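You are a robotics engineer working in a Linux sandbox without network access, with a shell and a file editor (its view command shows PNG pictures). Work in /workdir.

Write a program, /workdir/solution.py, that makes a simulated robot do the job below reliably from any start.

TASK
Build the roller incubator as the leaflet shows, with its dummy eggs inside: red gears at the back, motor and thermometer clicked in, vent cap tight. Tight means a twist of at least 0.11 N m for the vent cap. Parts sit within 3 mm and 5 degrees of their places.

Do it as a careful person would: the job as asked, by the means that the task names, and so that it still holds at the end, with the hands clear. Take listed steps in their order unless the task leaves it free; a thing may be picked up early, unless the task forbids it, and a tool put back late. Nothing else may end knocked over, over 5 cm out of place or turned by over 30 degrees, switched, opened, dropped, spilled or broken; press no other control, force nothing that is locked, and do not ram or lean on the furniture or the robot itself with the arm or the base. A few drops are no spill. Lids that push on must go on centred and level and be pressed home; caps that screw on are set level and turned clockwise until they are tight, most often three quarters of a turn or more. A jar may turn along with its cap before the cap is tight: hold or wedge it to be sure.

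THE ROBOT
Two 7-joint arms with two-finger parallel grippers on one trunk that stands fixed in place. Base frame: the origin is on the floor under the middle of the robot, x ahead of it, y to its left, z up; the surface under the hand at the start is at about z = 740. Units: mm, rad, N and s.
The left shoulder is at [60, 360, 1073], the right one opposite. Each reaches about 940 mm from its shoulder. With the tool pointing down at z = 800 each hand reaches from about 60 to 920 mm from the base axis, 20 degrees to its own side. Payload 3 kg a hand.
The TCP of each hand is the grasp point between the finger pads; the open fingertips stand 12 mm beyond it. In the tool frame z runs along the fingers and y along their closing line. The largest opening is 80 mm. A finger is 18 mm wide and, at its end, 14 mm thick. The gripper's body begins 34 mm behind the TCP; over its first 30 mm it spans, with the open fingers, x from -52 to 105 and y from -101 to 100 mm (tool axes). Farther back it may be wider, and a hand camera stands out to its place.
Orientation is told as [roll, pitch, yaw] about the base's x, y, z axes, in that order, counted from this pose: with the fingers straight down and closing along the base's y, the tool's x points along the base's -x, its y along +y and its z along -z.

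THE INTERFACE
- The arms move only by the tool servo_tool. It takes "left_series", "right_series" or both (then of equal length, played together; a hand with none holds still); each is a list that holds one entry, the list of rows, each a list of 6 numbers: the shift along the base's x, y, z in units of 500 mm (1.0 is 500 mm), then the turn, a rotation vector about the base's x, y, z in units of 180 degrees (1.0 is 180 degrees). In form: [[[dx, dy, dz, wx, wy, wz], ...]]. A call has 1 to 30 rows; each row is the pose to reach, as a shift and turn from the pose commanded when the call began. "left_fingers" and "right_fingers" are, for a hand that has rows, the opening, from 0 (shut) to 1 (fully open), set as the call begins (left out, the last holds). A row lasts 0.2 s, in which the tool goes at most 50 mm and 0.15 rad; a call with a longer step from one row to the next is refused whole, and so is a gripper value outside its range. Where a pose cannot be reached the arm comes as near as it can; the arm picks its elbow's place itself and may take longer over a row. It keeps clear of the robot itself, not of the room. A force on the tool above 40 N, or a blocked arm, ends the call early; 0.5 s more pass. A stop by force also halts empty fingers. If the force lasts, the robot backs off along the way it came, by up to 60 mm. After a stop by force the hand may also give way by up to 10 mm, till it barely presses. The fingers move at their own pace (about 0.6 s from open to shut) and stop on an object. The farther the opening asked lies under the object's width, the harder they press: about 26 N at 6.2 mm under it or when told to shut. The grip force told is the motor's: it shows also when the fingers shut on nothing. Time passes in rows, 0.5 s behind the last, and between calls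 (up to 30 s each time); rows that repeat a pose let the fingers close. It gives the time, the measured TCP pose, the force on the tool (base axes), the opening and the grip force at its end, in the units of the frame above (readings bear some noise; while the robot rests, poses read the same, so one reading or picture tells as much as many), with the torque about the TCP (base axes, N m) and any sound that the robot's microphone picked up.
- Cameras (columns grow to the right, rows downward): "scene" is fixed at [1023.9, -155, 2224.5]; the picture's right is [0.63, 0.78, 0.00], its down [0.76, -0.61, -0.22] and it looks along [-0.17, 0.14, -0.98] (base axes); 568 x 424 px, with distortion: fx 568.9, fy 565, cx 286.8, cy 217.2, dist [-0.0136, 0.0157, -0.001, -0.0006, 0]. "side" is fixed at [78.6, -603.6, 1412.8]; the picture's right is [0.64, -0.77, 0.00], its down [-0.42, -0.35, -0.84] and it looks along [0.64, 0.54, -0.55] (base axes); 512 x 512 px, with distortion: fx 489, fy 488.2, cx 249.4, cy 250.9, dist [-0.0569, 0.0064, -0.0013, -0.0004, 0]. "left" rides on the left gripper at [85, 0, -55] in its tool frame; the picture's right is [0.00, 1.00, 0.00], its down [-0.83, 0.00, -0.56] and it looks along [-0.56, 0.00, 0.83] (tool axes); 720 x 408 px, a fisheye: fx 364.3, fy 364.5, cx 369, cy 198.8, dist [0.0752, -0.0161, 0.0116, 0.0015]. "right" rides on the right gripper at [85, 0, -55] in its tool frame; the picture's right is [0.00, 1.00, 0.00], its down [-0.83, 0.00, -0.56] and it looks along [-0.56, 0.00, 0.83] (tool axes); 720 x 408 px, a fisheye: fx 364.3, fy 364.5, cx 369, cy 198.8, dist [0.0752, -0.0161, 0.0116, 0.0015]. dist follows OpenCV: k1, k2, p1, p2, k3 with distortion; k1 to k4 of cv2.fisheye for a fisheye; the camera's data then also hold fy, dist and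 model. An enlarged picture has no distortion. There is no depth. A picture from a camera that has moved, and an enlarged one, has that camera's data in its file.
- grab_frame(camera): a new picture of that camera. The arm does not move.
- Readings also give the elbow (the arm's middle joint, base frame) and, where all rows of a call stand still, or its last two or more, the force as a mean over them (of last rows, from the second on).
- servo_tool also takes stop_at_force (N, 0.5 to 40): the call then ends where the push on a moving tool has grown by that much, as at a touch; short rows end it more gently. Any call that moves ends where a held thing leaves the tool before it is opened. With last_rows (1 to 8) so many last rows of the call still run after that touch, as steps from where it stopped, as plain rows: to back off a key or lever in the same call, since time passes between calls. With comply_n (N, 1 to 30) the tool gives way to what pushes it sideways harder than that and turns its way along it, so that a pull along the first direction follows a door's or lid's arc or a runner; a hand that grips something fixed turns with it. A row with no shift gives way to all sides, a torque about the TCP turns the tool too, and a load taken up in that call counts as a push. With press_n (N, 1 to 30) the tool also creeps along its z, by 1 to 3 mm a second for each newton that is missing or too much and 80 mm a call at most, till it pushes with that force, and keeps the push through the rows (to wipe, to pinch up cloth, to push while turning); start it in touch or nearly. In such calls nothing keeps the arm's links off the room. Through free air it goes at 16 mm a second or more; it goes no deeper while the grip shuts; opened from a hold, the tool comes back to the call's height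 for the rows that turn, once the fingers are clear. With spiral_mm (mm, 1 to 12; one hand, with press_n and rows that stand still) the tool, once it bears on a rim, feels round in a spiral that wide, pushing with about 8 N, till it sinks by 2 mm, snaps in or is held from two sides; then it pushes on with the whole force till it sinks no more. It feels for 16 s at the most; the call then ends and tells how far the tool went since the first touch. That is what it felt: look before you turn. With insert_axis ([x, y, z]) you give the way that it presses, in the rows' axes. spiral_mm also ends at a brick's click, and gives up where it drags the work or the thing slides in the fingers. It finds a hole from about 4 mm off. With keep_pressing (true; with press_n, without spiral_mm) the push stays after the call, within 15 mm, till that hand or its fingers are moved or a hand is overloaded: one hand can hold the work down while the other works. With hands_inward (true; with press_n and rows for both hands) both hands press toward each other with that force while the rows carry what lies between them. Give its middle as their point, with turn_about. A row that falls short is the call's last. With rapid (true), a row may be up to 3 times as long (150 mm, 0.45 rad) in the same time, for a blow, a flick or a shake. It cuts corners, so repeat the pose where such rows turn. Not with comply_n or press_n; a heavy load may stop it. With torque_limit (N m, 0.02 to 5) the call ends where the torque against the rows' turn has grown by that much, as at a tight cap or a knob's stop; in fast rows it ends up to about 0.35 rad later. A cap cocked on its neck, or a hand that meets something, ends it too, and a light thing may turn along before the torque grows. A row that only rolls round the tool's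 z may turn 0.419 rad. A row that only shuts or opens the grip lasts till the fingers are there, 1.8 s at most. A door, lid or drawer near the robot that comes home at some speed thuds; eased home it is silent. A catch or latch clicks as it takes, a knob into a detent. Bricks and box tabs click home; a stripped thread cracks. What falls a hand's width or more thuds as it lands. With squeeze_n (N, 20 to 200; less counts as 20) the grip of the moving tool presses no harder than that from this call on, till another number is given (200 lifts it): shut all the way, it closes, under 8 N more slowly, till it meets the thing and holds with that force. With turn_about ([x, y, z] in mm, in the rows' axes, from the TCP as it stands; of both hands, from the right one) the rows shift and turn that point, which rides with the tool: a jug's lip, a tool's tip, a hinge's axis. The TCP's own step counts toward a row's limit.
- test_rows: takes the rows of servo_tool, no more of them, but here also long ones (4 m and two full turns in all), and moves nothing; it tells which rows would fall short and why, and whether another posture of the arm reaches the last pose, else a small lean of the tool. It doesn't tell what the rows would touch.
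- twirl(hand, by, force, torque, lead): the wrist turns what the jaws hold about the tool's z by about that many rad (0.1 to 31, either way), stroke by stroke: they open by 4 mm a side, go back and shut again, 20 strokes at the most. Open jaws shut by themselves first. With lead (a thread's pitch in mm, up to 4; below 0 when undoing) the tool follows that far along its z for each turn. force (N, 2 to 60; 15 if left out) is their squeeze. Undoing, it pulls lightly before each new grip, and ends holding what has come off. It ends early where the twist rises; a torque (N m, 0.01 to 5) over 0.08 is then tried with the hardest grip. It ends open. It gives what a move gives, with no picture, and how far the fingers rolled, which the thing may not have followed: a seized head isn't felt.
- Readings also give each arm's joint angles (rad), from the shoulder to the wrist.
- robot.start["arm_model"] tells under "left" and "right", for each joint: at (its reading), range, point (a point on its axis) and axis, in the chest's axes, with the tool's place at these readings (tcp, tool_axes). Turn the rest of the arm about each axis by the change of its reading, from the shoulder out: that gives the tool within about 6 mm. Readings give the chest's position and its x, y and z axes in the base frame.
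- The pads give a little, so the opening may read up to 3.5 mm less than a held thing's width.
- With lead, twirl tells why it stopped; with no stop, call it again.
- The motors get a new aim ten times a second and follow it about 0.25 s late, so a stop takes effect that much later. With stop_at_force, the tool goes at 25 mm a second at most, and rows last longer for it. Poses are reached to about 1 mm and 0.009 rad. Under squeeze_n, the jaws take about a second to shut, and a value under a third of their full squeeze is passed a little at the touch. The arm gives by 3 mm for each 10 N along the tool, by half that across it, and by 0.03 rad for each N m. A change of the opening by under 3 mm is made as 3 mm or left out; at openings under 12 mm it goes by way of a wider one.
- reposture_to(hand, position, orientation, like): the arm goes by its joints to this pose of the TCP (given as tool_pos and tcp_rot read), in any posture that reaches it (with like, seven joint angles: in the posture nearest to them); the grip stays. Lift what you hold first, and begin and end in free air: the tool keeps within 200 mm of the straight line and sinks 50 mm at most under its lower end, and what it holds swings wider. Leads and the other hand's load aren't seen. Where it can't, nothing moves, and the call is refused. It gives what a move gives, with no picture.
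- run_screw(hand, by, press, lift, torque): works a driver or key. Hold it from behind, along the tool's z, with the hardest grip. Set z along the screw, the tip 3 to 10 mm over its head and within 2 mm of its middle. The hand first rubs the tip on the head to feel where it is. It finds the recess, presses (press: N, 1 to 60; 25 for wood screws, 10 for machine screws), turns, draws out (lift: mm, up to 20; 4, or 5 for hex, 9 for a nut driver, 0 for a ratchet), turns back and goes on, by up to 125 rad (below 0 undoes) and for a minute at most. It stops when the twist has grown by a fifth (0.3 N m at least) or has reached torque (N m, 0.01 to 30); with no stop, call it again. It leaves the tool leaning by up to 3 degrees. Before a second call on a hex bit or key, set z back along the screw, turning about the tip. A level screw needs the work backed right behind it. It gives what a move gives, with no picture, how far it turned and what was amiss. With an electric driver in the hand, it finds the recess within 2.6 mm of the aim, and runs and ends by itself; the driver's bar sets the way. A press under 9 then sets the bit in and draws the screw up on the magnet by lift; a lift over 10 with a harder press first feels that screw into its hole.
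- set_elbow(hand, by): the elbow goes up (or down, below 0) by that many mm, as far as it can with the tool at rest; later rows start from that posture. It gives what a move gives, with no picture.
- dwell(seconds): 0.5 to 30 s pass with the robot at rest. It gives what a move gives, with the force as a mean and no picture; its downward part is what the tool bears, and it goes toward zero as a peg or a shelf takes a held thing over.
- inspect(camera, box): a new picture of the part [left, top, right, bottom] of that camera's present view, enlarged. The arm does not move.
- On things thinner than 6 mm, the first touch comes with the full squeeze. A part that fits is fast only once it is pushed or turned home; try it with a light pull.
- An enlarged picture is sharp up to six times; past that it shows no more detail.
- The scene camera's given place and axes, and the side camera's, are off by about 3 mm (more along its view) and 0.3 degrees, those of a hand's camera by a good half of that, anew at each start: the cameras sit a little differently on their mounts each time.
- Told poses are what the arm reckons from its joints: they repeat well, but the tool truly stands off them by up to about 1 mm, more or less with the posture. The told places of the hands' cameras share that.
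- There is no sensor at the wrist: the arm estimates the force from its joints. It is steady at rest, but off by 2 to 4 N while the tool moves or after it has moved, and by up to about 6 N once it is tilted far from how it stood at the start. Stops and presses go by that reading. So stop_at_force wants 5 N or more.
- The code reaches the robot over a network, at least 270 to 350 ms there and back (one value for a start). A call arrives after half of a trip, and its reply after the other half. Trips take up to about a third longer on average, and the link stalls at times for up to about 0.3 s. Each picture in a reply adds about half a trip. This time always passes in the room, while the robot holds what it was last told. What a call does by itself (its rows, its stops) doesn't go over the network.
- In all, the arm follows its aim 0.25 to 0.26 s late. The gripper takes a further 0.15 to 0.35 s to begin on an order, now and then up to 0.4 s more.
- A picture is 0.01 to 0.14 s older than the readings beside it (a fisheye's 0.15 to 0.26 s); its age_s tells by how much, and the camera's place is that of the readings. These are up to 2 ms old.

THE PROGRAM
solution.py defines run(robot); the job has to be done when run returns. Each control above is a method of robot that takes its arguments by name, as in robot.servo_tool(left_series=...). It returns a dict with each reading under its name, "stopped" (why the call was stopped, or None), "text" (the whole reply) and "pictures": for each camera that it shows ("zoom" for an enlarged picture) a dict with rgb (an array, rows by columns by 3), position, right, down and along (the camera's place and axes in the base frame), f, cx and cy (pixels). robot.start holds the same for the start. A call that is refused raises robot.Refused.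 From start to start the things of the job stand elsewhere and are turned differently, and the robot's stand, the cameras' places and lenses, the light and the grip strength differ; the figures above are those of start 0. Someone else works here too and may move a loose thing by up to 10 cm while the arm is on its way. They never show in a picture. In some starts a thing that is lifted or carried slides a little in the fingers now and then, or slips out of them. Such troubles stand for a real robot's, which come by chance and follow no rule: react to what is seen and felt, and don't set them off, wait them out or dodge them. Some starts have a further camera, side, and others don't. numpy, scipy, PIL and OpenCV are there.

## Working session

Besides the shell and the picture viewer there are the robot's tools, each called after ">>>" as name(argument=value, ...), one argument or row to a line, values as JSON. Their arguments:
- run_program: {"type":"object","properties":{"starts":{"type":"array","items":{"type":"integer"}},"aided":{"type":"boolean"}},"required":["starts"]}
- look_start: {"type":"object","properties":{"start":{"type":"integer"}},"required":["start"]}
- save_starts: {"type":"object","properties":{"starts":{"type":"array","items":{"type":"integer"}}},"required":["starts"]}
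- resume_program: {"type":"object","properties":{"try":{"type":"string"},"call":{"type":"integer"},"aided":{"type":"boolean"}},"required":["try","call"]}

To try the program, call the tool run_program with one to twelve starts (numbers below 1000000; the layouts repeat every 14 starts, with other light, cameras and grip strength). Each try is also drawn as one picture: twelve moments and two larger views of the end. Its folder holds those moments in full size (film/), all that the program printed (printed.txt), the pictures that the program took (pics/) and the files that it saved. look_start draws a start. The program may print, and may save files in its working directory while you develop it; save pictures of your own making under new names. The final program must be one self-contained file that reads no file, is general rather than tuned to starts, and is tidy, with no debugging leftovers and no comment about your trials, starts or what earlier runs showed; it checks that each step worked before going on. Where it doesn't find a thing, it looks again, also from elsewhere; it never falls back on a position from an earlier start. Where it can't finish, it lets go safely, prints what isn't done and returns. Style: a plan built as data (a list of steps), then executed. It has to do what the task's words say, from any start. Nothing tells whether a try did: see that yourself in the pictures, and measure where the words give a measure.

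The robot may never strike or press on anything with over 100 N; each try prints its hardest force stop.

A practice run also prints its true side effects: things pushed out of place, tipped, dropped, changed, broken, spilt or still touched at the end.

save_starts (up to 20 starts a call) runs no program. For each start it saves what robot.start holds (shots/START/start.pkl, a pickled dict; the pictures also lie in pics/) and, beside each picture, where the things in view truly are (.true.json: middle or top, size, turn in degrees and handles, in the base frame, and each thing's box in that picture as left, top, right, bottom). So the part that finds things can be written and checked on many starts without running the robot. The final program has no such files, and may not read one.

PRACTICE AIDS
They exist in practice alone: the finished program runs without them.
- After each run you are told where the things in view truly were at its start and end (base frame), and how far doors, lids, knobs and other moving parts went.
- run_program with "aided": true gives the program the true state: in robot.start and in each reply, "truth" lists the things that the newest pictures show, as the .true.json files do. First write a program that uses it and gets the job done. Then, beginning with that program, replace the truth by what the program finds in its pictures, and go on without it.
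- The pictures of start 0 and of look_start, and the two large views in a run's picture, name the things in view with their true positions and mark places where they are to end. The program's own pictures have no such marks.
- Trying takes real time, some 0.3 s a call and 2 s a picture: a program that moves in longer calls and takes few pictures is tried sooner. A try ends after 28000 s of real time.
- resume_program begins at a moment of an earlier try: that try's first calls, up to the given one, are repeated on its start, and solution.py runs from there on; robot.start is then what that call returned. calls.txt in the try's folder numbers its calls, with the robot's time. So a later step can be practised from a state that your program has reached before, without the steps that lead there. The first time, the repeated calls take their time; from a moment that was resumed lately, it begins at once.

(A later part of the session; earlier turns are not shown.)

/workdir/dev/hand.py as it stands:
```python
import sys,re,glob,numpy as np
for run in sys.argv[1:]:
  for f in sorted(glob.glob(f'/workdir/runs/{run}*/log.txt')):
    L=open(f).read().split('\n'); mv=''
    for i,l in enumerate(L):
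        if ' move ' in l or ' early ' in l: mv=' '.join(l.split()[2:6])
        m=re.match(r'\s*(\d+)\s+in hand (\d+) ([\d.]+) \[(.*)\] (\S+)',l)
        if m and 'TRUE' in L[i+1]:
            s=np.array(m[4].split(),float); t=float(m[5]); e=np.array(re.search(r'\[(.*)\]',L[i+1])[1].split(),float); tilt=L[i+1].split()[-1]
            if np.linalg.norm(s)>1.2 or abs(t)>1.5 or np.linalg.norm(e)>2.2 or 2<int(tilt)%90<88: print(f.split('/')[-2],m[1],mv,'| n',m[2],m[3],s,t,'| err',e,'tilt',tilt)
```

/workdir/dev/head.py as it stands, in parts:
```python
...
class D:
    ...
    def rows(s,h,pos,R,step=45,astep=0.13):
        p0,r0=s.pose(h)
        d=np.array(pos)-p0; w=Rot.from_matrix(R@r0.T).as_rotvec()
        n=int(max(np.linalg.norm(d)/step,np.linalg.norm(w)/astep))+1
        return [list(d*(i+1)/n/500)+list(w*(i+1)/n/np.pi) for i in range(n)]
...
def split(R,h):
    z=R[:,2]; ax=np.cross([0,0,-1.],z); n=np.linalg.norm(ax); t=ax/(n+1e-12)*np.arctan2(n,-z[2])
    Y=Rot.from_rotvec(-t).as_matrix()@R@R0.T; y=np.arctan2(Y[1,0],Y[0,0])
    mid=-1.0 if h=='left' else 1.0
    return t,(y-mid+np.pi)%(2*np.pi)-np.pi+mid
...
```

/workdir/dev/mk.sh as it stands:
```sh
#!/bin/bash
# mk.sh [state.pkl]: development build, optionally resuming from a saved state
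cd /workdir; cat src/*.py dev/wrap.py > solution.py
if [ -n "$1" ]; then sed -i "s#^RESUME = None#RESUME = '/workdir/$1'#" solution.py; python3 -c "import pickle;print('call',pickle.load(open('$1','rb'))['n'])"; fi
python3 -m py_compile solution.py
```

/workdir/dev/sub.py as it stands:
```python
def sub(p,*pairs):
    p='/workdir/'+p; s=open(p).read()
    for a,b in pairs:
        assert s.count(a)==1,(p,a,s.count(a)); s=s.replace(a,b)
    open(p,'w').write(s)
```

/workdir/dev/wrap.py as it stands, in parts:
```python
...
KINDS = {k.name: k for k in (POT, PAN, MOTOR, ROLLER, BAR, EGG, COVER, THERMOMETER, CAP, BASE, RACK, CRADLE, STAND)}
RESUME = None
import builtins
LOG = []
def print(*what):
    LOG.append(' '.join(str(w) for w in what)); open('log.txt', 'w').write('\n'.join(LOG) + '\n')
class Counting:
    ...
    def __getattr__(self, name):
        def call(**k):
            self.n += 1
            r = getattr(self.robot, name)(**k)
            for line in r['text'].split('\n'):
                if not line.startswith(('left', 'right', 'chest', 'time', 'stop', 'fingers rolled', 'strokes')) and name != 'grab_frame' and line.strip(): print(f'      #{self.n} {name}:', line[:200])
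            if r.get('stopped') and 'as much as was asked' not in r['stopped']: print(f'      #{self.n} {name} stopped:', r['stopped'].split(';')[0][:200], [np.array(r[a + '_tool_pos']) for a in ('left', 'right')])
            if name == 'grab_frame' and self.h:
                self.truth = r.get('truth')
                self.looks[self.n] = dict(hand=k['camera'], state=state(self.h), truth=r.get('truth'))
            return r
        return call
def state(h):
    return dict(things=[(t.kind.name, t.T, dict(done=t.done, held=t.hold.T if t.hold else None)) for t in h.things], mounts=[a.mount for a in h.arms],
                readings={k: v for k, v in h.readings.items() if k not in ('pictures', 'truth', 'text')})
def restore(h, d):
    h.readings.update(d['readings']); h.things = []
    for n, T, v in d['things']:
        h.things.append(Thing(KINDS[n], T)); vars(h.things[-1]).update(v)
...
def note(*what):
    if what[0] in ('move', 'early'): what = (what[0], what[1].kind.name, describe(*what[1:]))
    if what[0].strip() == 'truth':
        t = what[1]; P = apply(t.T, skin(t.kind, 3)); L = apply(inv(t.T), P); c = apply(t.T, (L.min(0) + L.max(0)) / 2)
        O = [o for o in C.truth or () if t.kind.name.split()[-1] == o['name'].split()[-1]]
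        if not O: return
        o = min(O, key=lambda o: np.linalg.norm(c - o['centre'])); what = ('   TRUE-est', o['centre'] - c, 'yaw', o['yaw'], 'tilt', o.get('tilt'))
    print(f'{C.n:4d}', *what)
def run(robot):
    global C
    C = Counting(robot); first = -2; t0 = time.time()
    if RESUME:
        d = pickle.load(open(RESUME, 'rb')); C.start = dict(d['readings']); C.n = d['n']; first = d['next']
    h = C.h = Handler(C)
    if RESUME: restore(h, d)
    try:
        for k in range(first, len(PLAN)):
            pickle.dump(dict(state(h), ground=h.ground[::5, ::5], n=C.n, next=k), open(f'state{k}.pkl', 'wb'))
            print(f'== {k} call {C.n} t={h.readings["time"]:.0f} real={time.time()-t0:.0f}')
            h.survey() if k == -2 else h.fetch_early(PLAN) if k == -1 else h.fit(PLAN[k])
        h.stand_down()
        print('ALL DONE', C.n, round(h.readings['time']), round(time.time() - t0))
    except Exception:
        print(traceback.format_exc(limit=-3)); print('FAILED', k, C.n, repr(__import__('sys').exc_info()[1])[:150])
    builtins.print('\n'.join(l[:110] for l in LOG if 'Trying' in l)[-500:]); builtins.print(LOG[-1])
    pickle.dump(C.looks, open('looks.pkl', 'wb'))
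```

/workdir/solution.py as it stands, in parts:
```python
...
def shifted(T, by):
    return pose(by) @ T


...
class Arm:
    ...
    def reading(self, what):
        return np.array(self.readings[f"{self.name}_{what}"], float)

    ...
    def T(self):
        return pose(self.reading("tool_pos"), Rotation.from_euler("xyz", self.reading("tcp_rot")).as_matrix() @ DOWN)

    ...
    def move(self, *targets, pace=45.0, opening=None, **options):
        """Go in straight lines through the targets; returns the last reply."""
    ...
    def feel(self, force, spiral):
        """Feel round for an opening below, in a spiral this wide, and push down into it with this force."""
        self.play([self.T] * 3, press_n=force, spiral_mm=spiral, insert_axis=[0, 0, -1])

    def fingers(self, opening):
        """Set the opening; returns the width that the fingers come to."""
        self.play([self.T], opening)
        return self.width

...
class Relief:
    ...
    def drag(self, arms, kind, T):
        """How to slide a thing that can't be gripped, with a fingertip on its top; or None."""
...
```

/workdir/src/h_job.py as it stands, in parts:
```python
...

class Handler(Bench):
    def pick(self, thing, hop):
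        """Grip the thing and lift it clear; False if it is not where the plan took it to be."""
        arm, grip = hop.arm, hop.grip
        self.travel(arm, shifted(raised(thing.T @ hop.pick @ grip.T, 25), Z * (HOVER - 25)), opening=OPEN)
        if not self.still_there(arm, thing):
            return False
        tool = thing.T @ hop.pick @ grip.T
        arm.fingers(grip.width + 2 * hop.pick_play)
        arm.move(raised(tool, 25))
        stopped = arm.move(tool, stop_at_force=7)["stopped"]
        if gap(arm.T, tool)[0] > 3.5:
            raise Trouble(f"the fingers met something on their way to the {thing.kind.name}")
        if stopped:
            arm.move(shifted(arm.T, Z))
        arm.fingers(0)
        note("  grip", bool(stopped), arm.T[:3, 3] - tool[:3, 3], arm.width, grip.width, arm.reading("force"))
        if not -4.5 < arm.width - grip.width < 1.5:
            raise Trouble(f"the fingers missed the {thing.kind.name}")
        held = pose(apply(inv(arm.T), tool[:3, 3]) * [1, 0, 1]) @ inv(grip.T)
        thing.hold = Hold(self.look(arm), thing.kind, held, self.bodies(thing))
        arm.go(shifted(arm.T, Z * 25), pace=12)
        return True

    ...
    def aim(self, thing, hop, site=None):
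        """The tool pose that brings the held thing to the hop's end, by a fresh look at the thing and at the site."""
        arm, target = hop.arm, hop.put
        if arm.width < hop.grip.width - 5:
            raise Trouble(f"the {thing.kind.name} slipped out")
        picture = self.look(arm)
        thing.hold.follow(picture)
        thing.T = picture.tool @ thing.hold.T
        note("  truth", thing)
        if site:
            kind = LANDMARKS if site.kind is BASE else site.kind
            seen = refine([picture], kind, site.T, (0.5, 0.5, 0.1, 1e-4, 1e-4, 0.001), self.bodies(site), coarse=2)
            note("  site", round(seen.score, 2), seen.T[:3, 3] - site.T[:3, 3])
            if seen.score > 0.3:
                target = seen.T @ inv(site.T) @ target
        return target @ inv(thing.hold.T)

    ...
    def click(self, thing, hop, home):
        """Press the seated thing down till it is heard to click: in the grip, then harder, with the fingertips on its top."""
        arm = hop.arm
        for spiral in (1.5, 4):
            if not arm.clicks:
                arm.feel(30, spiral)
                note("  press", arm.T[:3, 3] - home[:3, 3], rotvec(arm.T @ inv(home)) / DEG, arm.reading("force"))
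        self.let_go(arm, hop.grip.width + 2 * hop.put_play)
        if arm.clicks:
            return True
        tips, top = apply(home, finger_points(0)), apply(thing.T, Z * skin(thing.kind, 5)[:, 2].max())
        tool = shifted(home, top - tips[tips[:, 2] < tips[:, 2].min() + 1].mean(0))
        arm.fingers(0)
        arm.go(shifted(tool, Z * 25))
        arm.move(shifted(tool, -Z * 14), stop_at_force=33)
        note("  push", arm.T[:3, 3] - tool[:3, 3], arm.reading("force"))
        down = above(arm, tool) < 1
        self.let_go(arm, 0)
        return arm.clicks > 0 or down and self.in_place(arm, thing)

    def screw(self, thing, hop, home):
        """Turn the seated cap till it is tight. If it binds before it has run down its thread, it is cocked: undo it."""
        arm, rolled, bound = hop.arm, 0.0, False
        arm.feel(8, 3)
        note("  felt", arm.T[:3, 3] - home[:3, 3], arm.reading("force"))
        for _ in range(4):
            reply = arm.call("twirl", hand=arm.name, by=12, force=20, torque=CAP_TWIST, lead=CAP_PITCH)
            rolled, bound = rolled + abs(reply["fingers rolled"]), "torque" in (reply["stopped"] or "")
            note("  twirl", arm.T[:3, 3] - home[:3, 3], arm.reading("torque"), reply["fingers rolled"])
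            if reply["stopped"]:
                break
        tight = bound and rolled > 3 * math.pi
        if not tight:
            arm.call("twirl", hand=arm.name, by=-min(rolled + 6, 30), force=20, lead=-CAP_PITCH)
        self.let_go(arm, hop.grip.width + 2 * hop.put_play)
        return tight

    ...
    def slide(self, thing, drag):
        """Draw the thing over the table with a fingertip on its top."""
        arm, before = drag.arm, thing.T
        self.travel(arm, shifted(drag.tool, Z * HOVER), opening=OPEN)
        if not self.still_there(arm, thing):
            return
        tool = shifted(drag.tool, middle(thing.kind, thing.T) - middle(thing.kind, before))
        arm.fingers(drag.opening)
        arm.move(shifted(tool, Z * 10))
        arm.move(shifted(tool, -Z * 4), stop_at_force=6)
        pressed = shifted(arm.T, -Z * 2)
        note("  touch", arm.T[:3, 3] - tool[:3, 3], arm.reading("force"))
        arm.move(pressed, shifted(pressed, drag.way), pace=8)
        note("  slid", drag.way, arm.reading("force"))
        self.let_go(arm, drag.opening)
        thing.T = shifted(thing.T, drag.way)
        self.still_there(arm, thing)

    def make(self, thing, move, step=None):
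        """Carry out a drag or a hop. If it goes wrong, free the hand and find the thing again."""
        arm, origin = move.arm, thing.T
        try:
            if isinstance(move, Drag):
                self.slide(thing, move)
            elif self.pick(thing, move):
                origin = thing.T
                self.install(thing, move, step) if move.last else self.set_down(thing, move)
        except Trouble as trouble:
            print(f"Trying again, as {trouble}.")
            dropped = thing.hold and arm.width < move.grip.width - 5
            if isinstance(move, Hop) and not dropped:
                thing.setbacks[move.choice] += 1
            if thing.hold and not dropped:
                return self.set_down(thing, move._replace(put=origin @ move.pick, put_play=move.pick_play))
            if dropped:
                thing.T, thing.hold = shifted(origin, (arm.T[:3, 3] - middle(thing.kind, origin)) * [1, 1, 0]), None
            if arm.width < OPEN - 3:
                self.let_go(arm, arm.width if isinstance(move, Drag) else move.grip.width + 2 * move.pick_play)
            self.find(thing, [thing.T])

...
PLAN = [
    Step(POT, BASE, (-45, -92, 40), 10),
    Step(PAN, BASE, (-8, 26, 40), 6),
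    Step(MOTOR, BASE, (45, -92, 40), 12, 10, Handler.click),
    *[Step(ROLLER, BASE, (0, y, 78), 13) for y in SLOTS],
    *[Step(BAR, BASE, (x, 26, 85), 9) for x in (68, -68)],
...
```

View /workdir/runs/016_start1/film.png

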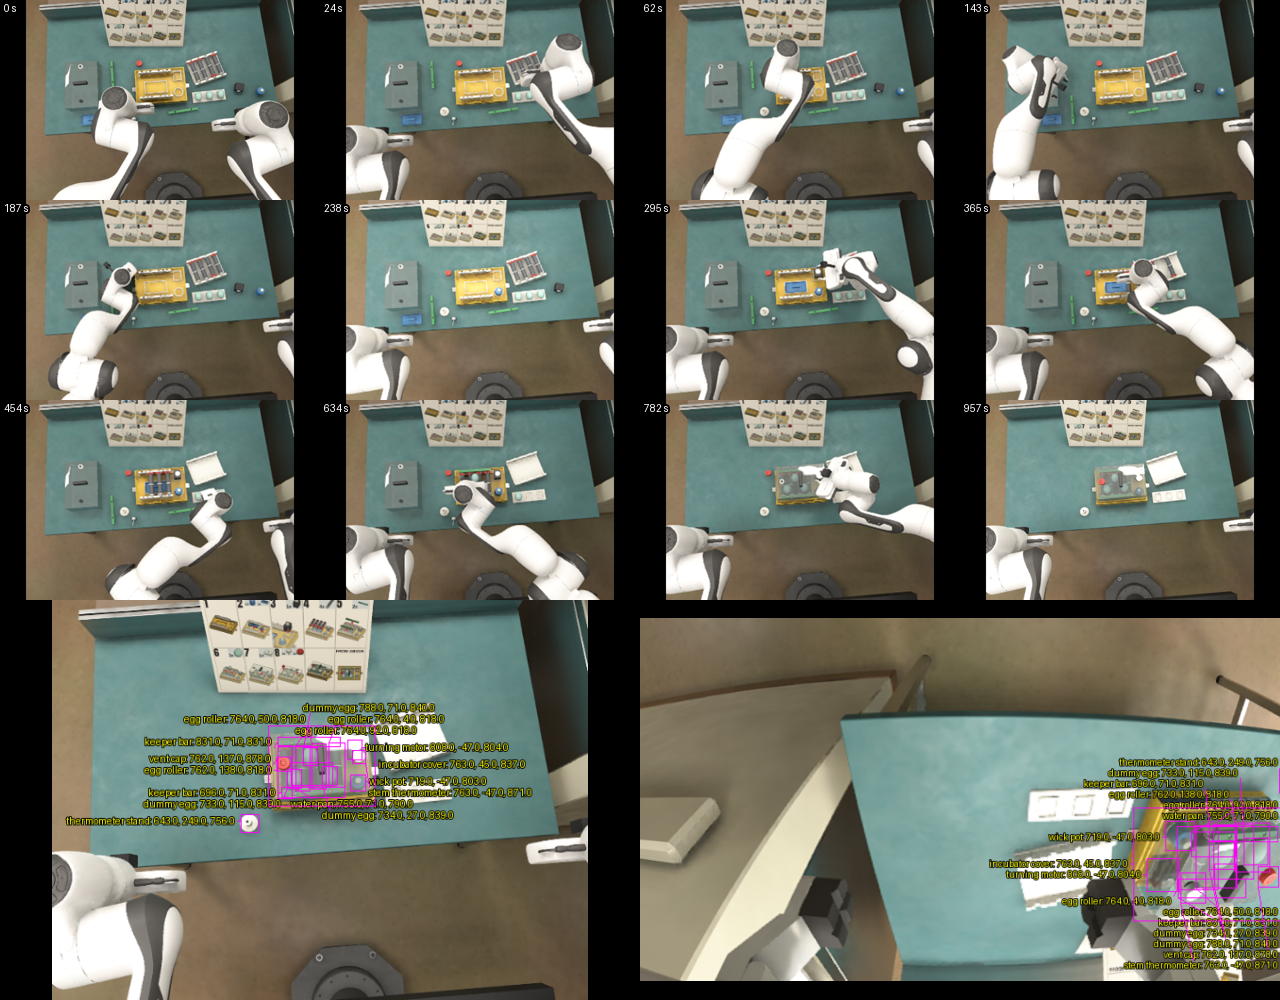

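```bash
cd /workdir; grep -B6 -A8 "left the tool" runs/015_start12/log.txt | cut -c1-220; grep -B6 -A4 "left the tool" runs/014_start8/log.txt | cut -c1-220 | head -30; grep -l "left the tool" runs/*/log.txt runs/*/printed.txt 2>/dev/null; python3 dev/hand.py 014 015 | cut -c1-150
```

```text
 203   left 0.8 [ 0.8  0.  -0. ] [ 0.  -0.2  0.1]
 203    TRUE-est [ 0.3 -0.1  0.1] yaw 90.0 tilt 90
== 7 call 203 t=455 real=661
 203 move keeper bar l-40>-40 w13 [8]
 208   sees keeper bar 0.87 [-0.7 -0.9 -0. ] 0.0
 212   grip False [ 0.2 -1.  -0.1] 12.6 13 [-0.2 -0.6  0.9]
      #214 servo_tool stopped: stopped in row 4 (left hand): the held thing left the tool [array([583.9, 184.7, 781.7]), array([ 480.4, -399.6, 1099.6])]
Trying again, as the left arm was stopped: stopped in row 4 (left hand): the held thing left the tool; the commanded pose is now the measured one.
 225   flat [(0.73, array([578., 143., 740.])), (0.58, array([573., 110., 740.]))] askew [(0.73, array([579., 143., 740.])), (0.71, array([578., 143., 752.]))]
 225 find keeper bar 0.73 [577.7 142.8 746. ] [-0. -0.  1.]
 225    TRUE-est [ 1.3  0.2 -0. ] yaw -97.0 tilt 0
 225 move keeper bar l-40>-40 w13 [8]
 227   sees keeper bar 0.87 [-0.3 -0.8 -0. ] 0.0
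 231   grip False [-0.3  0.3 -0.1] 12.6 13 [-0.9 -0.6 -0.3]
 235   in hand 150 0.84 [0. 0. 0.] 0.0
 235    TRUE-est [0.8 1.2 0.9] yaw -89.0 tilt 0
  84    TRUE-est [0.8 0.3 0.8] yaw -105.0 tilt 1
  86   set True [ 0.8 -0.2 -0.6] [ 0.3 -2.1  1.8] 43.9
  91   sees turning motor 0.77 [ 1.  -0.3 -0. ] 0.1
  91 turning motor l10>10 w34 [4]
  95   sees turning motor 0.72 [ 1.4  0.3 -0. ] 1.8
  99   grip False [0.2 0.  0.5] 34.3 34 [-0.3 -0.1  0.4]
      #102 servo_tool stopped: stopped in row 3 (left hand): the held thing left the tool [array([ 601.2, -199.7,  840.6]), array([ 480. , -400. , 1100.2])]
Trying again, as the left arm was stopped: stopped in row 3 (left hand): the held thing left the tool; the commanded pose is now the measured one.
 111 find turning motor 0.73 [ 585.4 -151.2  757. ] [ 1.  -0.2 -0. ]
 111 turning motor l0>0 w44 [12] via [660. 519.]
 114   sees turning motor 0.66 [ 0.3  1.4 -0. ] 0.5
 118   grip False [-0.5 -0.5  0.6] 47.8 44 [0.2 0.1 0.3]
runs/014_start8/log.txt
runs/015_start12/log.txt
runs/013_start5/printed.txt
runs/015_start12/printed.txt
014_start11 127 keeper bar DRAG l0 | n 94 0.37 [0.2 0.  1.3] 0.0 | err [0.9 0.5 2.2] tilt 87
014_start11 390 keeper bar DRAG l0 | n 67 0.71 [0. 0. 0.] 0.0 | err [-1.3 -1.3  0.8] tilt 3
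014_start11 394 keeper bar DRAG l0 | n 67 0.63 [0. 0. 0.] -4.3 | err [-1.4 -0.5  0.9] tilt 1
014_start3 340 turning motor DRAG r30 | n 134 0.62 [-0.5  0.   1.3] 0.0 | err [0.3 1.5 0.6] tilt 0
014_start3 352 turning motor DRAG r30 | n 134 0.65 [-0.1  0.   0.3] 0.0 | err [-0.5  2.4  0.1] tilt 2
014_start3 393 turning motor DRAG r30 | n 96 0.71 [0. 0. 0.] 0.0 | err [ 0.4  0.8 -0.2] tilt 3
014_start3 401 turning motor DRAG r30 | n 96 0.57 [-0.2  0.   2. ] 0.0 | err [-1.4  0.3  0.8] tilt 4
014_start3 405 turning motor DRAG r30 | n 96 0.64 [-0.2  0.   2. ] 0.0 | err [-1.4  0.3  0.6] tilt 2
014_start3 409 turning motor DRAG r30 | n 96 0.47 [1.1 0.  1.3] 0.0 | err [ 0.6  0.2 -0.3] tilt 0
014_start5 64 incubator cover DRAG l20 | n 238 0.35 [2.8 0.  4.9] 0.0 | err [-0.7  0.4  0.2] tilt 0
014_start5 82 incubator cover DRAG l20 | n 61 0.66 [0. 0. 0.] 0.0 | err [-0.7  2.4 -0.2] tilt 90
014_start5 101 incubator cover DRAG l20 | n 100 0.7 [0. 0. 0.] -4.4 | err [-0.1  1.3 -0.9] tilt 0
014_start5 155 incubator cover DRAG l20 | n 93 0.39 [0.1 0.  0.7] 0.0 | err [-0.9  0.8  2.8] tilt 88
014_start5 359 incubator cover DRAG l20 | n 97 0.58 [1.3 0.  1.5] 0.0 | err [-0.8 -0.2  0.6] tilt 3
014_start5 377 incubator cover DRAG l20 | n 75 0.44 [0.  0.  3.7] 0.0 | err [ 0.2 -0.5 -0.2] tilt 0
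014_start5 381 incubator cover DRAG l20 | n 75 0.44 [0.  0.  3.7] 0.0 | err [ 0.4 -0.3 -0.1] tilt 0
014_start7 78  | n 116 0.7 [-0.2  0.  -0.3] 0.0 | err [-0.2  1.9  2.1] tilt 0
014_start7 312  | n 102 0.67 [0. 0. 0.] 0.0 | err [-0.3  2.3  0.1] tilt 0
014_start7 316  | n 102 0.59 [0.2 0.  0.3] 0.0 | err [-0.6  2.7 -0.8] tilt 0
014_start7 320  | n 102 0.63 [0.2 0.  0.3] 0.3 | err [-0.3  2.2 -0.4] tilt 0
014_start7 324  | n 102 0.62 [0. 0. 0.] 0.0 | err [ 0.1  2.7 -1.2] tilt 0
014_start7 328  | n 102 0.58 [0.2 0.  0.3] 0.6 | err [ 0.4  3.4 -0.8] tilt 1
014_start7 332  | n 102 0.56 [-0.2  0.  -0.3] 0.0 | err [-0.3  3.8 -0.9] tilt 1
014_start7 336  | n 102 0.58 [0.2 0.  0.3] 0.0 | err [ 0.1  4.5 -0.6] tilt 2
014_start7 340  | n 102 0.58 [0. 0. 0.] 0.6 | err [ 0.2  2.2 -0.4] tilt 1
014_start7 346  | n 102 0.61 [0. 0. 0.] -0.3 | err [-2.9 -0.7  0.1] tilt 0
014_start9 340 keeper bar DRAG l0 | n 87 0.45 [0.2 0.  0.3] -4.3 | err [-1.8  0.1  0.7] tilt 1
014_start9 344 keeper bar DRAG l0 | n 87 0.41 [0.4 0.  0.5] -3.5 | err [-1.9  0.7  0.4] tilt 1
014_start9 348 keeper bar DRAG l0 | n 87 0.45 [-0.4  0.   3. ] 0.0 | err [-2.   0.2  1.7] tilt 1
014_start9 352 keeper bar DRAG l0 | n 87 0.45 [-0.2  0.   2.3] -3.5 | err [-3.3  0.4  1.1] tilt 4
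014_start9 356 keeper bar DRAG l0 | n 87 0.56 [-0.3  0.   2.3] -3.5 | err [-3.   0.3  0.5] tilt 1
014_start9 360 keeper bar DRAG l0 | n 87 0.53 [0.4 0.  0.5] -3.5 | err [-1.4  0.5  0. ] tilt 0
014_start9 364 keeper bar DRAG l0 | n 87 0.59 [0.4 0.  0.5] -3.5 | err [-1.4  0.1  0.3] tilt 1
014_start9 370 keeper bar DRAG l0 | n 87 0.49 [0. 0. 0.] -3.5 | err [-0.3 -0.5  1.8] tilt 94
014_start9 401 keeper bar DRAG l0 | n 79 0.52 [0. 0. 0.] 0.0 | err [-1.4  1.2  0.3] tilt 3
014_start9 405 keeper bar DRAG l0 | n 79 0.59 [-0.2  0.  -0.3] 0.0 | err [-1.7  1.1  0.7] tilt 3
014_start9 409 keeper bar DRAG l0 | n 79 0.59 [ 0.   0.  -0.3] 0.9 | err [-1.3  1.   0.4] tilt 3
014_start9 413 keeper bar DRAG l0 | n 79 0.57 [-0.2  0.  -0.3] 2.6 | err [-1.5  0.4  0.5] tilt 3
014_start9 417 keeper bar DRAG l0 | n 79 0.59 [0. 0. 0.] 4.3 | err [-0.9  0.2  0.4] tilt 1
014_start9 423 keeper bar DRAG l0 | n 79 0.53 [0. 0. 0.] 3.5 | err [-0.  -0.6  0.8] tilt 91
014_start9 466 keeper bar DRAG l0 | n 78 0.59 [ 0.2  0.  -2. ] 0.0 | err [-0.5  0.1  0.2] tilt 2
014_start9 470 keeper bar DRAG l0 | n 78 0.45 [0. 0. 0.] 4.3 | err [-1.1  0.6  0.4] tilt 3
014_start9 476 keeper bar DRAG l0 | n 78 0.42 [-9.8  0.   9. ] 12.1 | err [-0.  -0.8 13.5] tilt 91
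014_start9 503 keeper bar DRAG l0 | n 79 0.64 [0. 0. 0.] 0.0 | err [-2.3  0.5 -0. ] tilt 1
014_start9 519 keeper bar DRAG l0 | n 79 0.54 [-0.2  0.  -0.3] 2.6 | err [-1.7  1.   0.2] tilt 3
014_start9 529 keeper bar DRAG l0 | n 79 0.47 [0. 0. 0.] 4.3 | err [-0.2 -1.1  1. ] tilt 95
014_start9 548 keeper bar DRAG l0 | n 74 0.69 [-0.2  0.  -0.3] 0.0 | err [-2.3 -0.1  0.6] tilt 0
014_start9 556 keeper bar DRAG l0 | n 74 0.7 [0. 0. 0.] 0.0 | err [-2.1  0.1  1.3] tilt 1
014_start9 560 keeper bar DRAG l0 | n 74 0.65 [-0.2  0.  -0.3] 0.0 | err [-2.2  0.5  0.8] tilt 2
014_start9 568 keeper bar DRAG l0 | n 74 0.58 [-0.2  0.  -0.3] 0.0 | err [-2.1  0.2  1.1] tilt 2
014_start9 572 keeper bar DRAG l0 | n 74 0.49 [-0.2  0.  -0.3] 4.3 | err [-1.   1.   1.5] tilt 5
014_start9 576 keeper bar DRAG l0 | n 74 0.43 [0. 0. 0.] 0.0 | err [-3.4  0.2  1.3] tilt 2
014_start9 582 keeper bar DRAG l0 | n 74 0.35 [-10.5   0.    8.2] 10.3 | err [ 0.2 -1.9 13.3] tilt 97
014_start9 622 keeper bar DRAG l0 | n 80 0.68 [-0.   0.   0.3] 0.0 | err [-0.7 -0.1  1. ] tilt 3
014_start9 626 keeper bar DRAG l0 | n 80 0.52 [0.2 0.  0.3] 0.0 | err [0.2 0.6 1.2] tilt 3
014_start9 630 keeper bar DRAG l0 | n 80 0.66 [-0.2  0.  -0.3] 0.0 | err [-0.5  0.   0.9] tilt 4
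014_start9 634 keeper bar DRAG l0 | n 80 0.59 [0. 0. 0.] 0.0 | err [-0.3  0.4  1.6] tilt 4
014_start9 638 keeper bar DRAG l0 | n 80 0.6 [0. 0. 0.] 0.0 | err [-0.4  0.8  1.4] tilt 4
014_start9 642 keeper bar DRAG l0 | n 80 0.61 [0. 0. 0.] 0.0 | err [-0.5  0.2  1.4] tilt 5
014_start9 646 keeper bar DRAG l0 | n 80 0.6 [-0.2  0.  -0.3] 0.0 | err [-0.   0.6  1.5] tilt 4
014_start9 650 keeper bar DRAG l0 | n 80 0.57 [0. 0. 0.] 0.0 | err [-0.3  0.2  1.7] tilt 5
014_start9 656 keeper bar DRAG l0 | n 80 0.35 [0. 0. 0.] 0.0 | err [-0.2 -1.5  0.3] tilt 95
014_start9 679 keeper bar DRAG l0 | n 83 0.67 [-0.2  0.  -0.3] 0.0 | err [-0.9  0.2  0.3] tilt 4
014_start9 683 keeper bar DRAG l0 | n 83 0.56 [-0.2  0.  -0.3] 2.6 | err [ 0.2 -0.1  1. ] tilt 6
014_start9 687 keeper bar DRAG l0 | n 83 0.55 [-0.5  0.  -0.5] 6.8 | err [-0.   0.2  0.7] tilt 7
014_start9 691 keeper bar DRAG l0 | n 83 0.51 [0. 0. 0.] 8.5 | err [-0.3 -0.   1.2] tilt 3
014_start9 695 keeper bar DRAG l0 | n 83 0.45 [0. 0. 0.] 11.1 | err [1.4 0.5 1.9] tilt 1
014_start9 699 keeper bar DRAG l0 | n 83 0.55 [ 0.1  0.  11.3] 0.0 | err [-10.6   0.7   8.3] tilt 1
014_start9 703 keeper bar DRAG l0 | n 83 0.48 [-0.4  0.  -0.5] 7.7 | err [0.9 0.2 0.8] tilt 10
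014_start9 709 keeper bar DRAG l0 | n 83 0.33 [0. 0. 0.] 0.0 | err [-0.4 -1.5  2.4] tilt 94
014_start9 727 keeper bar DRAG l0 | n 71 0.68 [0. 0. 0.] 0.0 | err [-0.1 -0.4  0.9] tilt 3
014_start9 731 keeper bar DRAG l0 | n 71 0.62 [-0.2  0.  -0.3] 0.0 | err [-0.3  0.5  1.1] tilt 3
014_start9 735 keeper bar DRAG l0 | n 71 0.64 [-0.2  0.  -0.3] 0.0 | err [-0.4  0.1  1.4] tilt 3
014_start9 739 keeper bar DRAG l0 | n 71 0.56 [-0.2  0.  -0.3] 0.0 | err [-0.2 -0.   1.6] tilt 4
014_start9 743 keeper bar DRAG l0 | n 71 0.59 [0. 0. 0.] 0.0 | err [-1.1  0.1  1.9] tilt 4
014_start9 747 keeper bar DRAG l0 | n 71 0.54 [-0.2  0.  -0.3] 0.0 | err [-1.2  0.5  1.8] tilt 4
014_start9 751 keeper bar DRAG l0 | n 71 0.57 [-0.4  0.  -0.5] 0.0 | err [-1.  -0.4  1.4] tilt 4
014_start9 755 keeper bar DRAG l0 | n 71 0.55 [-0.2  0.  -0.3] 0.0 | err [-1.1 -0.3  1.9] tilt 5
014_start9 761 keeper bar DRAG l0 | n 71 0.38 [0. 0. 0.] 0.0 | err [-0.7 -2.3  0.5] tilt 95
014_start9 779 keeper bar DRAG l0 | n 82 0.67 [0. 0. 0.] 0.0 | err [-0.9  0.5  0.4] tilt 3
014_start9 783 keeper bar DRAG l0 | n 82 0.63 [0.2 0.  0.3] 0.0 | err [-0.5  0.3  0.9] tilt 3
014_start9 787 keeper bar DRAG l0 | n 82 0.64 [-0.2  0.  -0.3] 0.0 | err [-0.4  0.4  1. ] tilt 3
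014_start9 791 keeper bar DRAG l0 | n 82 0.65 [0. 0. 0.] 0.0 | err [-0.4  0.3  0.8] tilt 3
014_start9 795 keeper bar DRAG l0 | n 82 0.63 [-0.4  0.  -0.5] 0.0 | err [-0.6  0.   0.5] tilt 3
014_start9 799 keeper bar DRAG l0 | n 82 0.63 [-0.2  0.  -0.3] 0.0 | err [-0.5  0.4  1.1] tilt 3
014_start9 803 keeper bar DRAG l0 | n 82 0.59 [-0.2  0.  -0.3] 0.0 | err [-0.6  0.6  0.6] tilt 4
014_start9 807 keeper bar DRAG l0 | n 82 0.55 [0. 0. 0.] 0.0 | err [-0.7  0.2  0.3] tilt 5
014_start9 813 keeper bar DRAG l0 | n 82 0.43 [0. 0. 0.] 5.2 | err [ 0.3 -1.2 -0.9] tilt 95
014_start9 832 keeper bar DRAG l0 | n 80 0.69 [0.2 0.  0.3] 0.0 | err [-0.2  0.4  0.6] tilt 3
014_start9 836 keeper bar DRAG l0 | n 80 0.67 [0. 0. 0.] 0.0 | err [-0.6  0.5  1. ] tilt 3
014_start9 840 keeper bar DRAG l0 | n 80 0.65 [ 0.1  0.  -0.7] 0.0 | err [ 0.1 -0.3  0.3] tilt 3
014_start9 844 keeper bar DRAG l0 | n 80 0.5 [-6.6  0.   5.6] 0.0 | err [-10.2   0.2   0.4] tilt 5
014_start9 848 keeper bar DRAG l0 | n 80 0.52 [0. 0. 0.] 0.0 | err [-1.7  0.7  0.8] tilt 6
014_start9 852 keeper bar DRAG l0 | n 80 0.45 [0. 0. 0.] 0.0 | err [-0.9  0.8  0.7] tilt 6
014_start9 856 keeper bar DRAG l0 | n 80 0.53 [0. 0. 0.] 0.0 | err [-1.7  0.7  1.1] tilt 6
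014_start9 860 keeper bar DRAG l0 | n 80 0.39 [-10.2   0.    8.6] 0.0 | err [-14.7   0.9   0.7] tilt 7
014_start9 866 keeper bar DRAG l0 | n 80 0.34 [0. 0. 0.] 5.2 | err [-0.1 -1.4 -0.2] tilt 97
014_start9 885 keeper bar DRAG l0 | n 82 0.72 [ 0.   0.  -0.3] 0.0 | err [0.3 0.2 0.7] tilt 3
014_start9 889 keeper bar DRAG l0 | n 82 0.7 [-0.2  0.  -0.3] 0.0 | err [-1.1  0.3 -0.1] tilt 4
014_start9 893 keeper bar DRAG l0 | n 82 0.7 [ 0.   0.  -0.3] 0.0 | err [-1.   0.2 -0. ] tilt 4
014_start9 897 keeper bar DRAG l0 | n 82 0.6 [0. 0. 0.] 0.0 | err [-0.7  0.8  0.1] tilt 5
014_start9 901 keeper bar DRAG l0 | n 82 0.61 [0. 0. 0.] 0.0 | err [-0.7  0.1  0.8] tilt 5
014_start9 905 keeper bar DRAG l0 | n 82 0.58 [0. 0. 0.] 0.9 | err [-0.4  0.4  0.4] tilt 4
014_start9 909 keeper bar DRAG l0 | n 82 0.56 [0. 0. 0.] 0.0 | err [-1.3  0.2  0.7] tilt 6
014_start9 913 keeper bar DRAG l0 | n 82 0.51 [0. 0. 0.] 4.3 | err [-0.   0.4  0.4] tilt 6
014_start9 919 keeper bar DRAG l0 | n 82 0.38 [0. 0. 0.] 5.1 | err [-0.8 -0.8 -0.4] tilt 92
014_start9 938 keeper bar DRAG l0 | n 75 0.69 [0.2 0.  0.3] 0.0 | err [-0.8  0.5  1.1] tilt 3
014_start9 942 keeper bar DRAG l0 | n 75 0.69 [ 0.   0.  -0.3] 0.0 | err [-0.8 -0.4  0.8] tilt 3
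014_start9 946 keeper bar DRAG l0 | n 75 0.71 [0. 0. 0.] 0.0 | err [-1.3  0.4  0.7] tilt 3
014_start9 950 keeper bar DRAG l0 | n 75 0.62 [0.2 0.  0.3] 0.0 | err [-0.9 -0.2  0.6] tilt 4
014_start9 954 keeper bar DRAG l0 | n 75 0.62 [0. 0. 0.] 0.0 | err [-0.7 -0.1  0.8] tilt 5
014_start9 958 keeper bar DRAG l0 | n 75 0.62 [0. 0. 0.] 0.0 | err [-1.2 -0.2  0.7] tilt 4
014_start9 962 keeper bar DRAG l0 | n 75 0.61 [-0.   0.   0.3] 0.0 | err [-1.6  0.4  1.4] tilt 5
014_start9 966 keeper bar DRAG l0 | n 75 0.58 [0. 0. 0.] 0.0 | err [-0.9  0.4  1.2] tilt 5
014_start9 972 keeper bar DRAG l0 | n 75 0.25 [0. 0. 0.] 0.0 | err [-0.6 -1.   1.3] tilt 96
015_start0 94 turning motor r35>-55 w44 | n 120 0.76 [-0.1  0.   0.3] 0.0 | err [-0.2  0.9  2.2] tilt 0
015_start0 248 dummy egg r-30>-30 w38 | n 43 0.58 [-1.8  0.   3.2] 0.0 | err [ 1.5 -0.5  3.6] tilt 90
015_start10 373 stem thermometer l-50>40 w32 | n 86 0.71 [-0.3  0.   0.2] 0.0 | err [0.6 0.2 0.5] tilt 3
015_start12 255 keeper bar r20>20 w13 | n 109 0.62 [0.6 0.  1.6] 0.0 | err [-0.6  0.6 -0. ] tilt 0
015_start12 376 stem thermometer l-50>40 w32 | n 77 0.64 [0.2 0.  0.3] 0.0 | err [0.2 1.1 0.7] tilt 3
015_start13 73 turning motor r-30>60 w44 | n 81 0.64 [-0.5  0.  -1.9] -14.4 | err [ 1.2  2.1 -2.4] tilt 0
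015_start13 135 egg roller r10>10 w24 | n 85 0.37 [0. 0. 0.] 2.0 | err [ 0.1  1.1 -0.9] tilt 93
015_start13 398 stem thermometer l-50>40 w32 | n 93 0.67 [-0.2  0.  -0.3] 0.0 | err [-0.9  0.2  0.2] tilt 3
015_start19 137 egg roller r14>10 w24 | n 103 0.46 [0. 0. 0.] -3.3 | err [ 1.  -0.5 -0.6] tilt 87
015_start19 369 stem thermometer l-50>40 w32 | n 99 0.75 [0. 0. 0.] 0.0 | err [ 0.7 -0.6 -0.3] tilt 4
015_start2 53 water pan l0>0 w6 | n 343 0.63 [ 0.   0.  -1.3] 0.0 | err [ 0.   0.5 -0.9] tilt 0
015_start2 93 turning motor r-55>35 w44 | n 104 0.64 [-0.2  0.   1.3] 0.0 | err [-0.3 -0.7  0.4] tilt 1
015_start2 130 egg roller r10>10 w24 | n 86 0.34 [0. 0. 0.] -0.8 | err [ 0.8  0.9 -2.8] tilt 91
015_start2 356 stem thermometer l-50>40 w32 | n 92 0.65 [-0.3  0.   0.2] 0.0 | err [-0.3  0.6 -0.6] tilt 3
015_start2 376 vent cap l0>0 w32.5 | n 77 0.56 [0. 0. 0.] 4.0 | err [-0.2  0.6  0.1] tilt 0
015_start3 378 stem thermometer l-50>40 w32 | n 86 0.67 [0. 0. 0.] 0.0 | err [0.2 0.4 0.5] tilt 4
015_start4 140 egg roller r10>10 w24 | n 74 0.3 [0. 0. 0.] 3.1 | err [ 0.  -0.3 -1.5] tilt 94
015_start4 251 keeper bar l-20>-20 w13 | n 110 0.61 [-0.7  0.   1.9] 0.0 | err [ 0.4 -0.8 -0.7] tilt 2
015_start4 291 dummy egg r-30>-30 w38 | n 41 0.65 [-1.3  0.   2.3] 0.0 | err [0.9 0.7 1.7] tilt 90
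015_start4 387 stem thermometer l-50>40 w32 | n 91 0.51 [0. 0. 0.] 0.0 | err [-0.8  0.6 -0.7] tilt 3
015_start7 330 stem thermometer l-50>40 w32 | n 90 0.76 [0. 0. 0.] 0.0 | err [0.5 0.4 1. ] tilt 3
015_start7 364 stem thermometer l10>10 w32 | n 63 0.5 [0. 0. 0.] -8.0 | err [-0.7  0.5 -0.7] tilt 7
015_start8 309 keeper bar l20>20 w13 | n 101 0.52 [0.7 0.  1.9] 0.0 | err [-0.4 -0.9  0.3] tilt 0
015_start8 426 stem thermometer l-50>40 w32 | n 86 0.66 [-0.2  0.  -0.3] 0.0 | err [-0.9 -0.2 -0.3] tilt 3
015_start8 447 vent cap l0>0 w32.5 | n 76 0.54 [-0.   0.   3.3] 3.0 | err [ 0.8  0.5 -0.2] tilt 1
015_start9 215 keeper bar r10>10 w13 | n 141 0.47 [0. 0. 0.] 3.6 | err [ 0.6 -0.  -0.2] tilt 1
015_start9 326 stem thermometer l-50>40 w32 | n 93 0.66 [-0.2  0.  -0.3] 0.0 | err [-0.4  0.7  0.6] tilt 3
```

```bash
cd /workdir; grep -B3 -A3 "left the tool" runs/013_start5/printed.txt | cut -c1-200 | head; cat > /tmp/e1.py <<'E'
exec(open('/workdir/dev/sub.py').read())
sub('src/h_job.py',
('''        arm.feel(8, 3)
        note("  felt", arm.T[:3, 3] - home[:3, 3], arm.reading("force"))
''',''),
('for spiral in (1.5, 4):','for spiral in (2.5, 4, 4):'),
('''        pressed = shifted(arm.T, -Z * 2)
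        note("  touch", arm.T[:3, 3] - tool[:3, 3], arm.reading("force"))
        arm.move(pressed, shifted(pressed, drag.way), pace=8)
        note("  slid", drag.way, arm.reading("force"))
''','''        note("  touch", arm.T[:3, 3] - tool[:3, 3], arm.reading("force"))
        arm.move(arm.T, shifted(arm.T, drag.way), pace=8, press_n=7, insert_axis=[0, 0, -1])
        note("  slid", drag.way, arm.T[:3, 3] - tool[:3, 3], arm.reading("force"))
'''),
('''class Handler(Bench):''','''def gripping(hop):
    """Whether the fingers still have the thing between them."""
    return hop.arm.width > hop.grip.width - min(4.5, hop.grip.width / 2)


class Handler(Bench):'''),
('if not -4.5 < arm.width - grip.width < 1.5:','if not gripping(hop) or arm.width > grip.width + 1.5:'),
('if arm.width < hop.grip.width - 5:','if not gripping(hop):'),
('''            dropped = thing.hold and arm.width < move.grip.width - 5
''','''            if thing.hold:
                arm.fingers(0)
            dropped = thing.hold and not gripping(move)
'''))
sub('dev/wrap.py',('''        def call(**k):
            self.n += 1
''','''        def call(**k):
            held = [t for t in self.h.things if t.hold] if self.h else []
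            if INJECT and name == 'servo_tool' and held and 'stop_at_force' not in k and 'press_n' not in k and not any('fingers' in q for q in k):
                t = held[0]; hold = t.hold
                if not hasattr(hold, 'fate'):
                    hold.calls = 0; hold.fate = RNG.choice([0, 1], p=[0.3, 0.7]) if RNG.random() < INJECT.get(t.kind.name.split()[-1], 0) and t.kind not in DROPPED else -1
                hold.calls += 1
                if hold.fate == hold.calls - 1:
                    key = [q for q in k if 'series' in q][0]; rows = k[key][0]; hand = key.split('_')[0]; DROPPED.add(t.kind)
                    m = len(rows) if hold.fate == 0 else RNG.integers(1, min(len(rows), 5) + 1) if RNG.random() < 0.6 else RNG.integers(1, len(rows) + 1)
                    self.robot.servo_tool(**{key: [rows[:m]]}); w = self.h.readings[hand + '_width']
                    self.robot.servo_tool(**{key: [[[0] * 6]], hand + '_fingers': min(1, (w + 12) / 80)})
                    r = dict(self.robot.servo_tool(**{key: [[[0] * 6]], hand + '_fingers': 0})); self.n += 3
                    print('INJECT', t.kind.name, self.n, np.array(r[hand + '_tool_pos']), r[hand + '_width'], 'thud' in r['text']); r['stopped'] = 'the held thing left the tool'
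                    return r
            self.n += 1
'''),('RESUME = None\n','RESUME = None\nINJECT = {}\nDROPPED = set()\n'),
('''    global C
''','''    global C, RNG
    RNG = np.random.default_rng(int(robot.start['pictures']['scene']['rgb'].sum()) if 'scene' in robot.start.get('pictures', {}) else 0)
'''),("if 'Trying' in l)[-500:]","if 'Trying' in l and 'left the tool' not in l or 'INJECT' in l)[-700:]"))
E
python3 /tmp/e1.py; cat >> dev/mk.sh <<'E'
if [ -n "$INJ" ]; then sed -i "s#^INJECT = {}#INJECT = dict($INJ)#" solution.py; fi
E
cp runs/016_start15/state14.pkl /tmp/; dev/mk.sh runs/016_start15/state-1.pkl; python3 - <<'E'
s=open('/workdir/solution.py').read()
s=s.replace("for k in range(first, len(PLAN)):","for k in range(first, 0):")
open('/workdir/solution.py','w').write(s)
E
```

```text
 241   grip False [-0.   0.3  0. ] 12.5 13 [-0.6  0.3  2.6]
      #243 servo_tool: stops so far: 1, the hardest at 51 N
      #244 servo_tool: stops so far: 1, the hardest at 51 N
      #244 servo_tool stopped: stopped in row 4 (left hand): the held thing left the tool; the commanded pose is now the measured one
Trying again, as the left arm was stopped: stopped in row 4 (left hand): the held thing left the tool; the commanded pose is now the measured one.
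      #245 servo_tool: heard: thud, thud
      #245 servo_tool: stops so far: 1, the hardest at 51 N
      #246 servo_tool: stops so far: 1, the hardest at 51 N
--
    ~~~~~~^^^^^^^^^^^^^^^^^^^^^^^^^^^^^^^^^^^^^^^^^^^^^^^^^^^^^^^^^^^^^^^^
call 23
```

>>> resume_program(
  try="016_start15",
  call=23,
  aided=true,
)

```text
start 15: the program ran to its end; ended at 219 s after 67 calls; force stops 0; side effects: none; picture: runs/017_start15/film.png
truly, at the start (base frame, mm): water pan middle [613.0, 425.0, 750.0], turned -90.0 degrees; wick pot middle [695.0, -488.0, 763.0], turned 97.0 degrees; egg roller middle [832.0, -149.0, 764.0], turned -75.0 degrees; egg roller middle [843.0, -191.0, 764.0], turned -75.0 degrees; egg roller middle [855.0, -235.0, 764.0], turned -75.0 degrees; egg roller middle [866.0, -276.0, 764.0], turned -75.0 degrees; keeper bar middle [856.0, 306.0, 746.0], turned 1.0 degrees; keeper bar middle [623.0, -65.0, 746.0], turned -86.0 degrees; dummy egg middle [692.0, -153.0, 765.0], turned -88.0 degrees; dummy egg middle [694.0, -213.0, 765.0], turned -88.0 degrees; dummy egg middle [695.0, -273.0, 765.0], turned -88.0 degrees; incubator cover middle [790.0, 451.0, 797.0], turned -180.0 degrees; turning motor middle [722.0, -378.0, 757.0], turned 163.0 degrees; vent cap middle [910.0, 153.0, 747.0], turned -115.0 degrees; stem thermometer middle [585.0, 203.0, 756.0], turned -151.0 degrees; egg cradle middle [694.0, -213.0, 745.0], turned -88.0 degrees
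truly, at the end (base frame, mm): water pan middle [613.0, 425.0, 750.0], turned -90.0 degrees; wick pot middle [695.0, -488.0, 763.0], turned 97.0 degrees; egg roller middle [832.0, -149.0, 764.0], turned -75.0 degrees; egg roller middle [843.0, -191.0, 764.0], turned -75.0 degrees; egg roller middle [855.0, -235.0, 764.0], turned -75.0 degrees; egg roller middle [866.0, -276.0, 764.0], turned -75.0 degrees; keeper bar middle [716.0, 305.0, 746.0], turned 1.0 degrees; keeper bar middle [623.0, -65.0, 746.0], turned -86.0 degrees; dummy egg middle [692.0, -153.0, 765.0], turned -88.0 degrees; dummy egg middle [694.0, -213.0, 765.0], turned -88.0 degrees; dummy egg middle [695.0, -273.0, 765.0], turned -88.0 degrees; incubator cover middle [790.0, 451.0, 797.0], turned -180.0 degrees; turning motor middle [722.0, -378.0, 757.0], turned 163.0 degrees; vent cap middle [599.0, -200.0, 747.0], turned -162.0 degrees; stem thermometer middle [585.0, 203.0, 756.0], turned -151.0 degrees; thermometer stand middle [643.0, 249.0, 756.0], turned -106.0 degrees

ALL DONE 90 219 123
```

```bash
cd /workdir; cut -c1-170 runs/017_start15/log.txt
```

```text
== -1 call 23 t=73 real=0
  23 early keeper bar DRAG0 l-40 [-140.    0.]
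  26   sees keeper bar 0.81 [ 0.4 -0.  -0. ] 0.0
  29   touch [ 0.9 -0.5  0.4] [ 0.4 -1.9  0. ]
  30   slid [-140.    0.    0.] [-138.1   -1.8    0. ] [ 1.  -2.4  5.1]
  35   sees keeper bar 0.81 [ 1.5 -1.  -0. ] 0.1
  35 early vent cap DRAG80 l30 [ 0. 40.]
  38   sees vent cap 0.86 [ 0.  -0.1 -0. ] 0.0
  41   touch [ 1.3 -0.4  0.5] [-2.3  0.5  3.6]
  42   slid [ 0. 40.  0.] [ 2.4 38.3 -0.2] [ 1.6 -3.5  6.1]
  47   sees vent cap 0.85 [ 2.3 -2.2 -0. ] 0.0
  47 early vent cap DRAG80 l-30 [ 0. 20.]
  50   sees vent cap 0.85 [ 0.8 -0.2 -0. ] 0.0
  53   touch [0.  0.2 0.3] [ 0.7 -0.5  1. ]
  54   slid [ 0. 20.  0.] [ 0.7 18.2 -0.2] [-1.2 -2.7  4.8]
  59   sees vent cap 0.85 [ 1.6 -3.7 -0. ] 0.0
  59 early vent cap DRAG0 l30 [ 0. 20.]
  62   sees vent cap 0.86 [-0.5  0.3 -0. ] 0.0
  65   touch [0.6 0.2 0.5] [ 1.  -0.2  1.1]
  66   slid [ 0. 20.  0.] [ 1.8 19.2  0.4] [-0.7 -1.7  6.6]
  71   sees vent cap 0.87 [ 1.3 -0.8  0. ] 0.0
  71 early vent cap l30>30 w32.5 [7] via [ 600. -200.]
  73   sees vent cap 0.86 [-0.6 -0.  -0. ] 0.0
  77   grip False [ 0.2 -0.4 -0.3] 32.1 32.5 [0.2 0.4 0.4]
  82   in hand 77 0.86 [0.2 0.  0.3] 0.0
  82    TRUE-est [-0.9 -0.8  0.8] yaw -162.0 tilt 0
  84   set [ 0.1  0.6 -0.4] [-1.   0.1  3.9] 32.1
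  89   sees vent cap 0.86 [ 0.4  1.  -0. ] 0.0
ALL DONE 90 219 123
```

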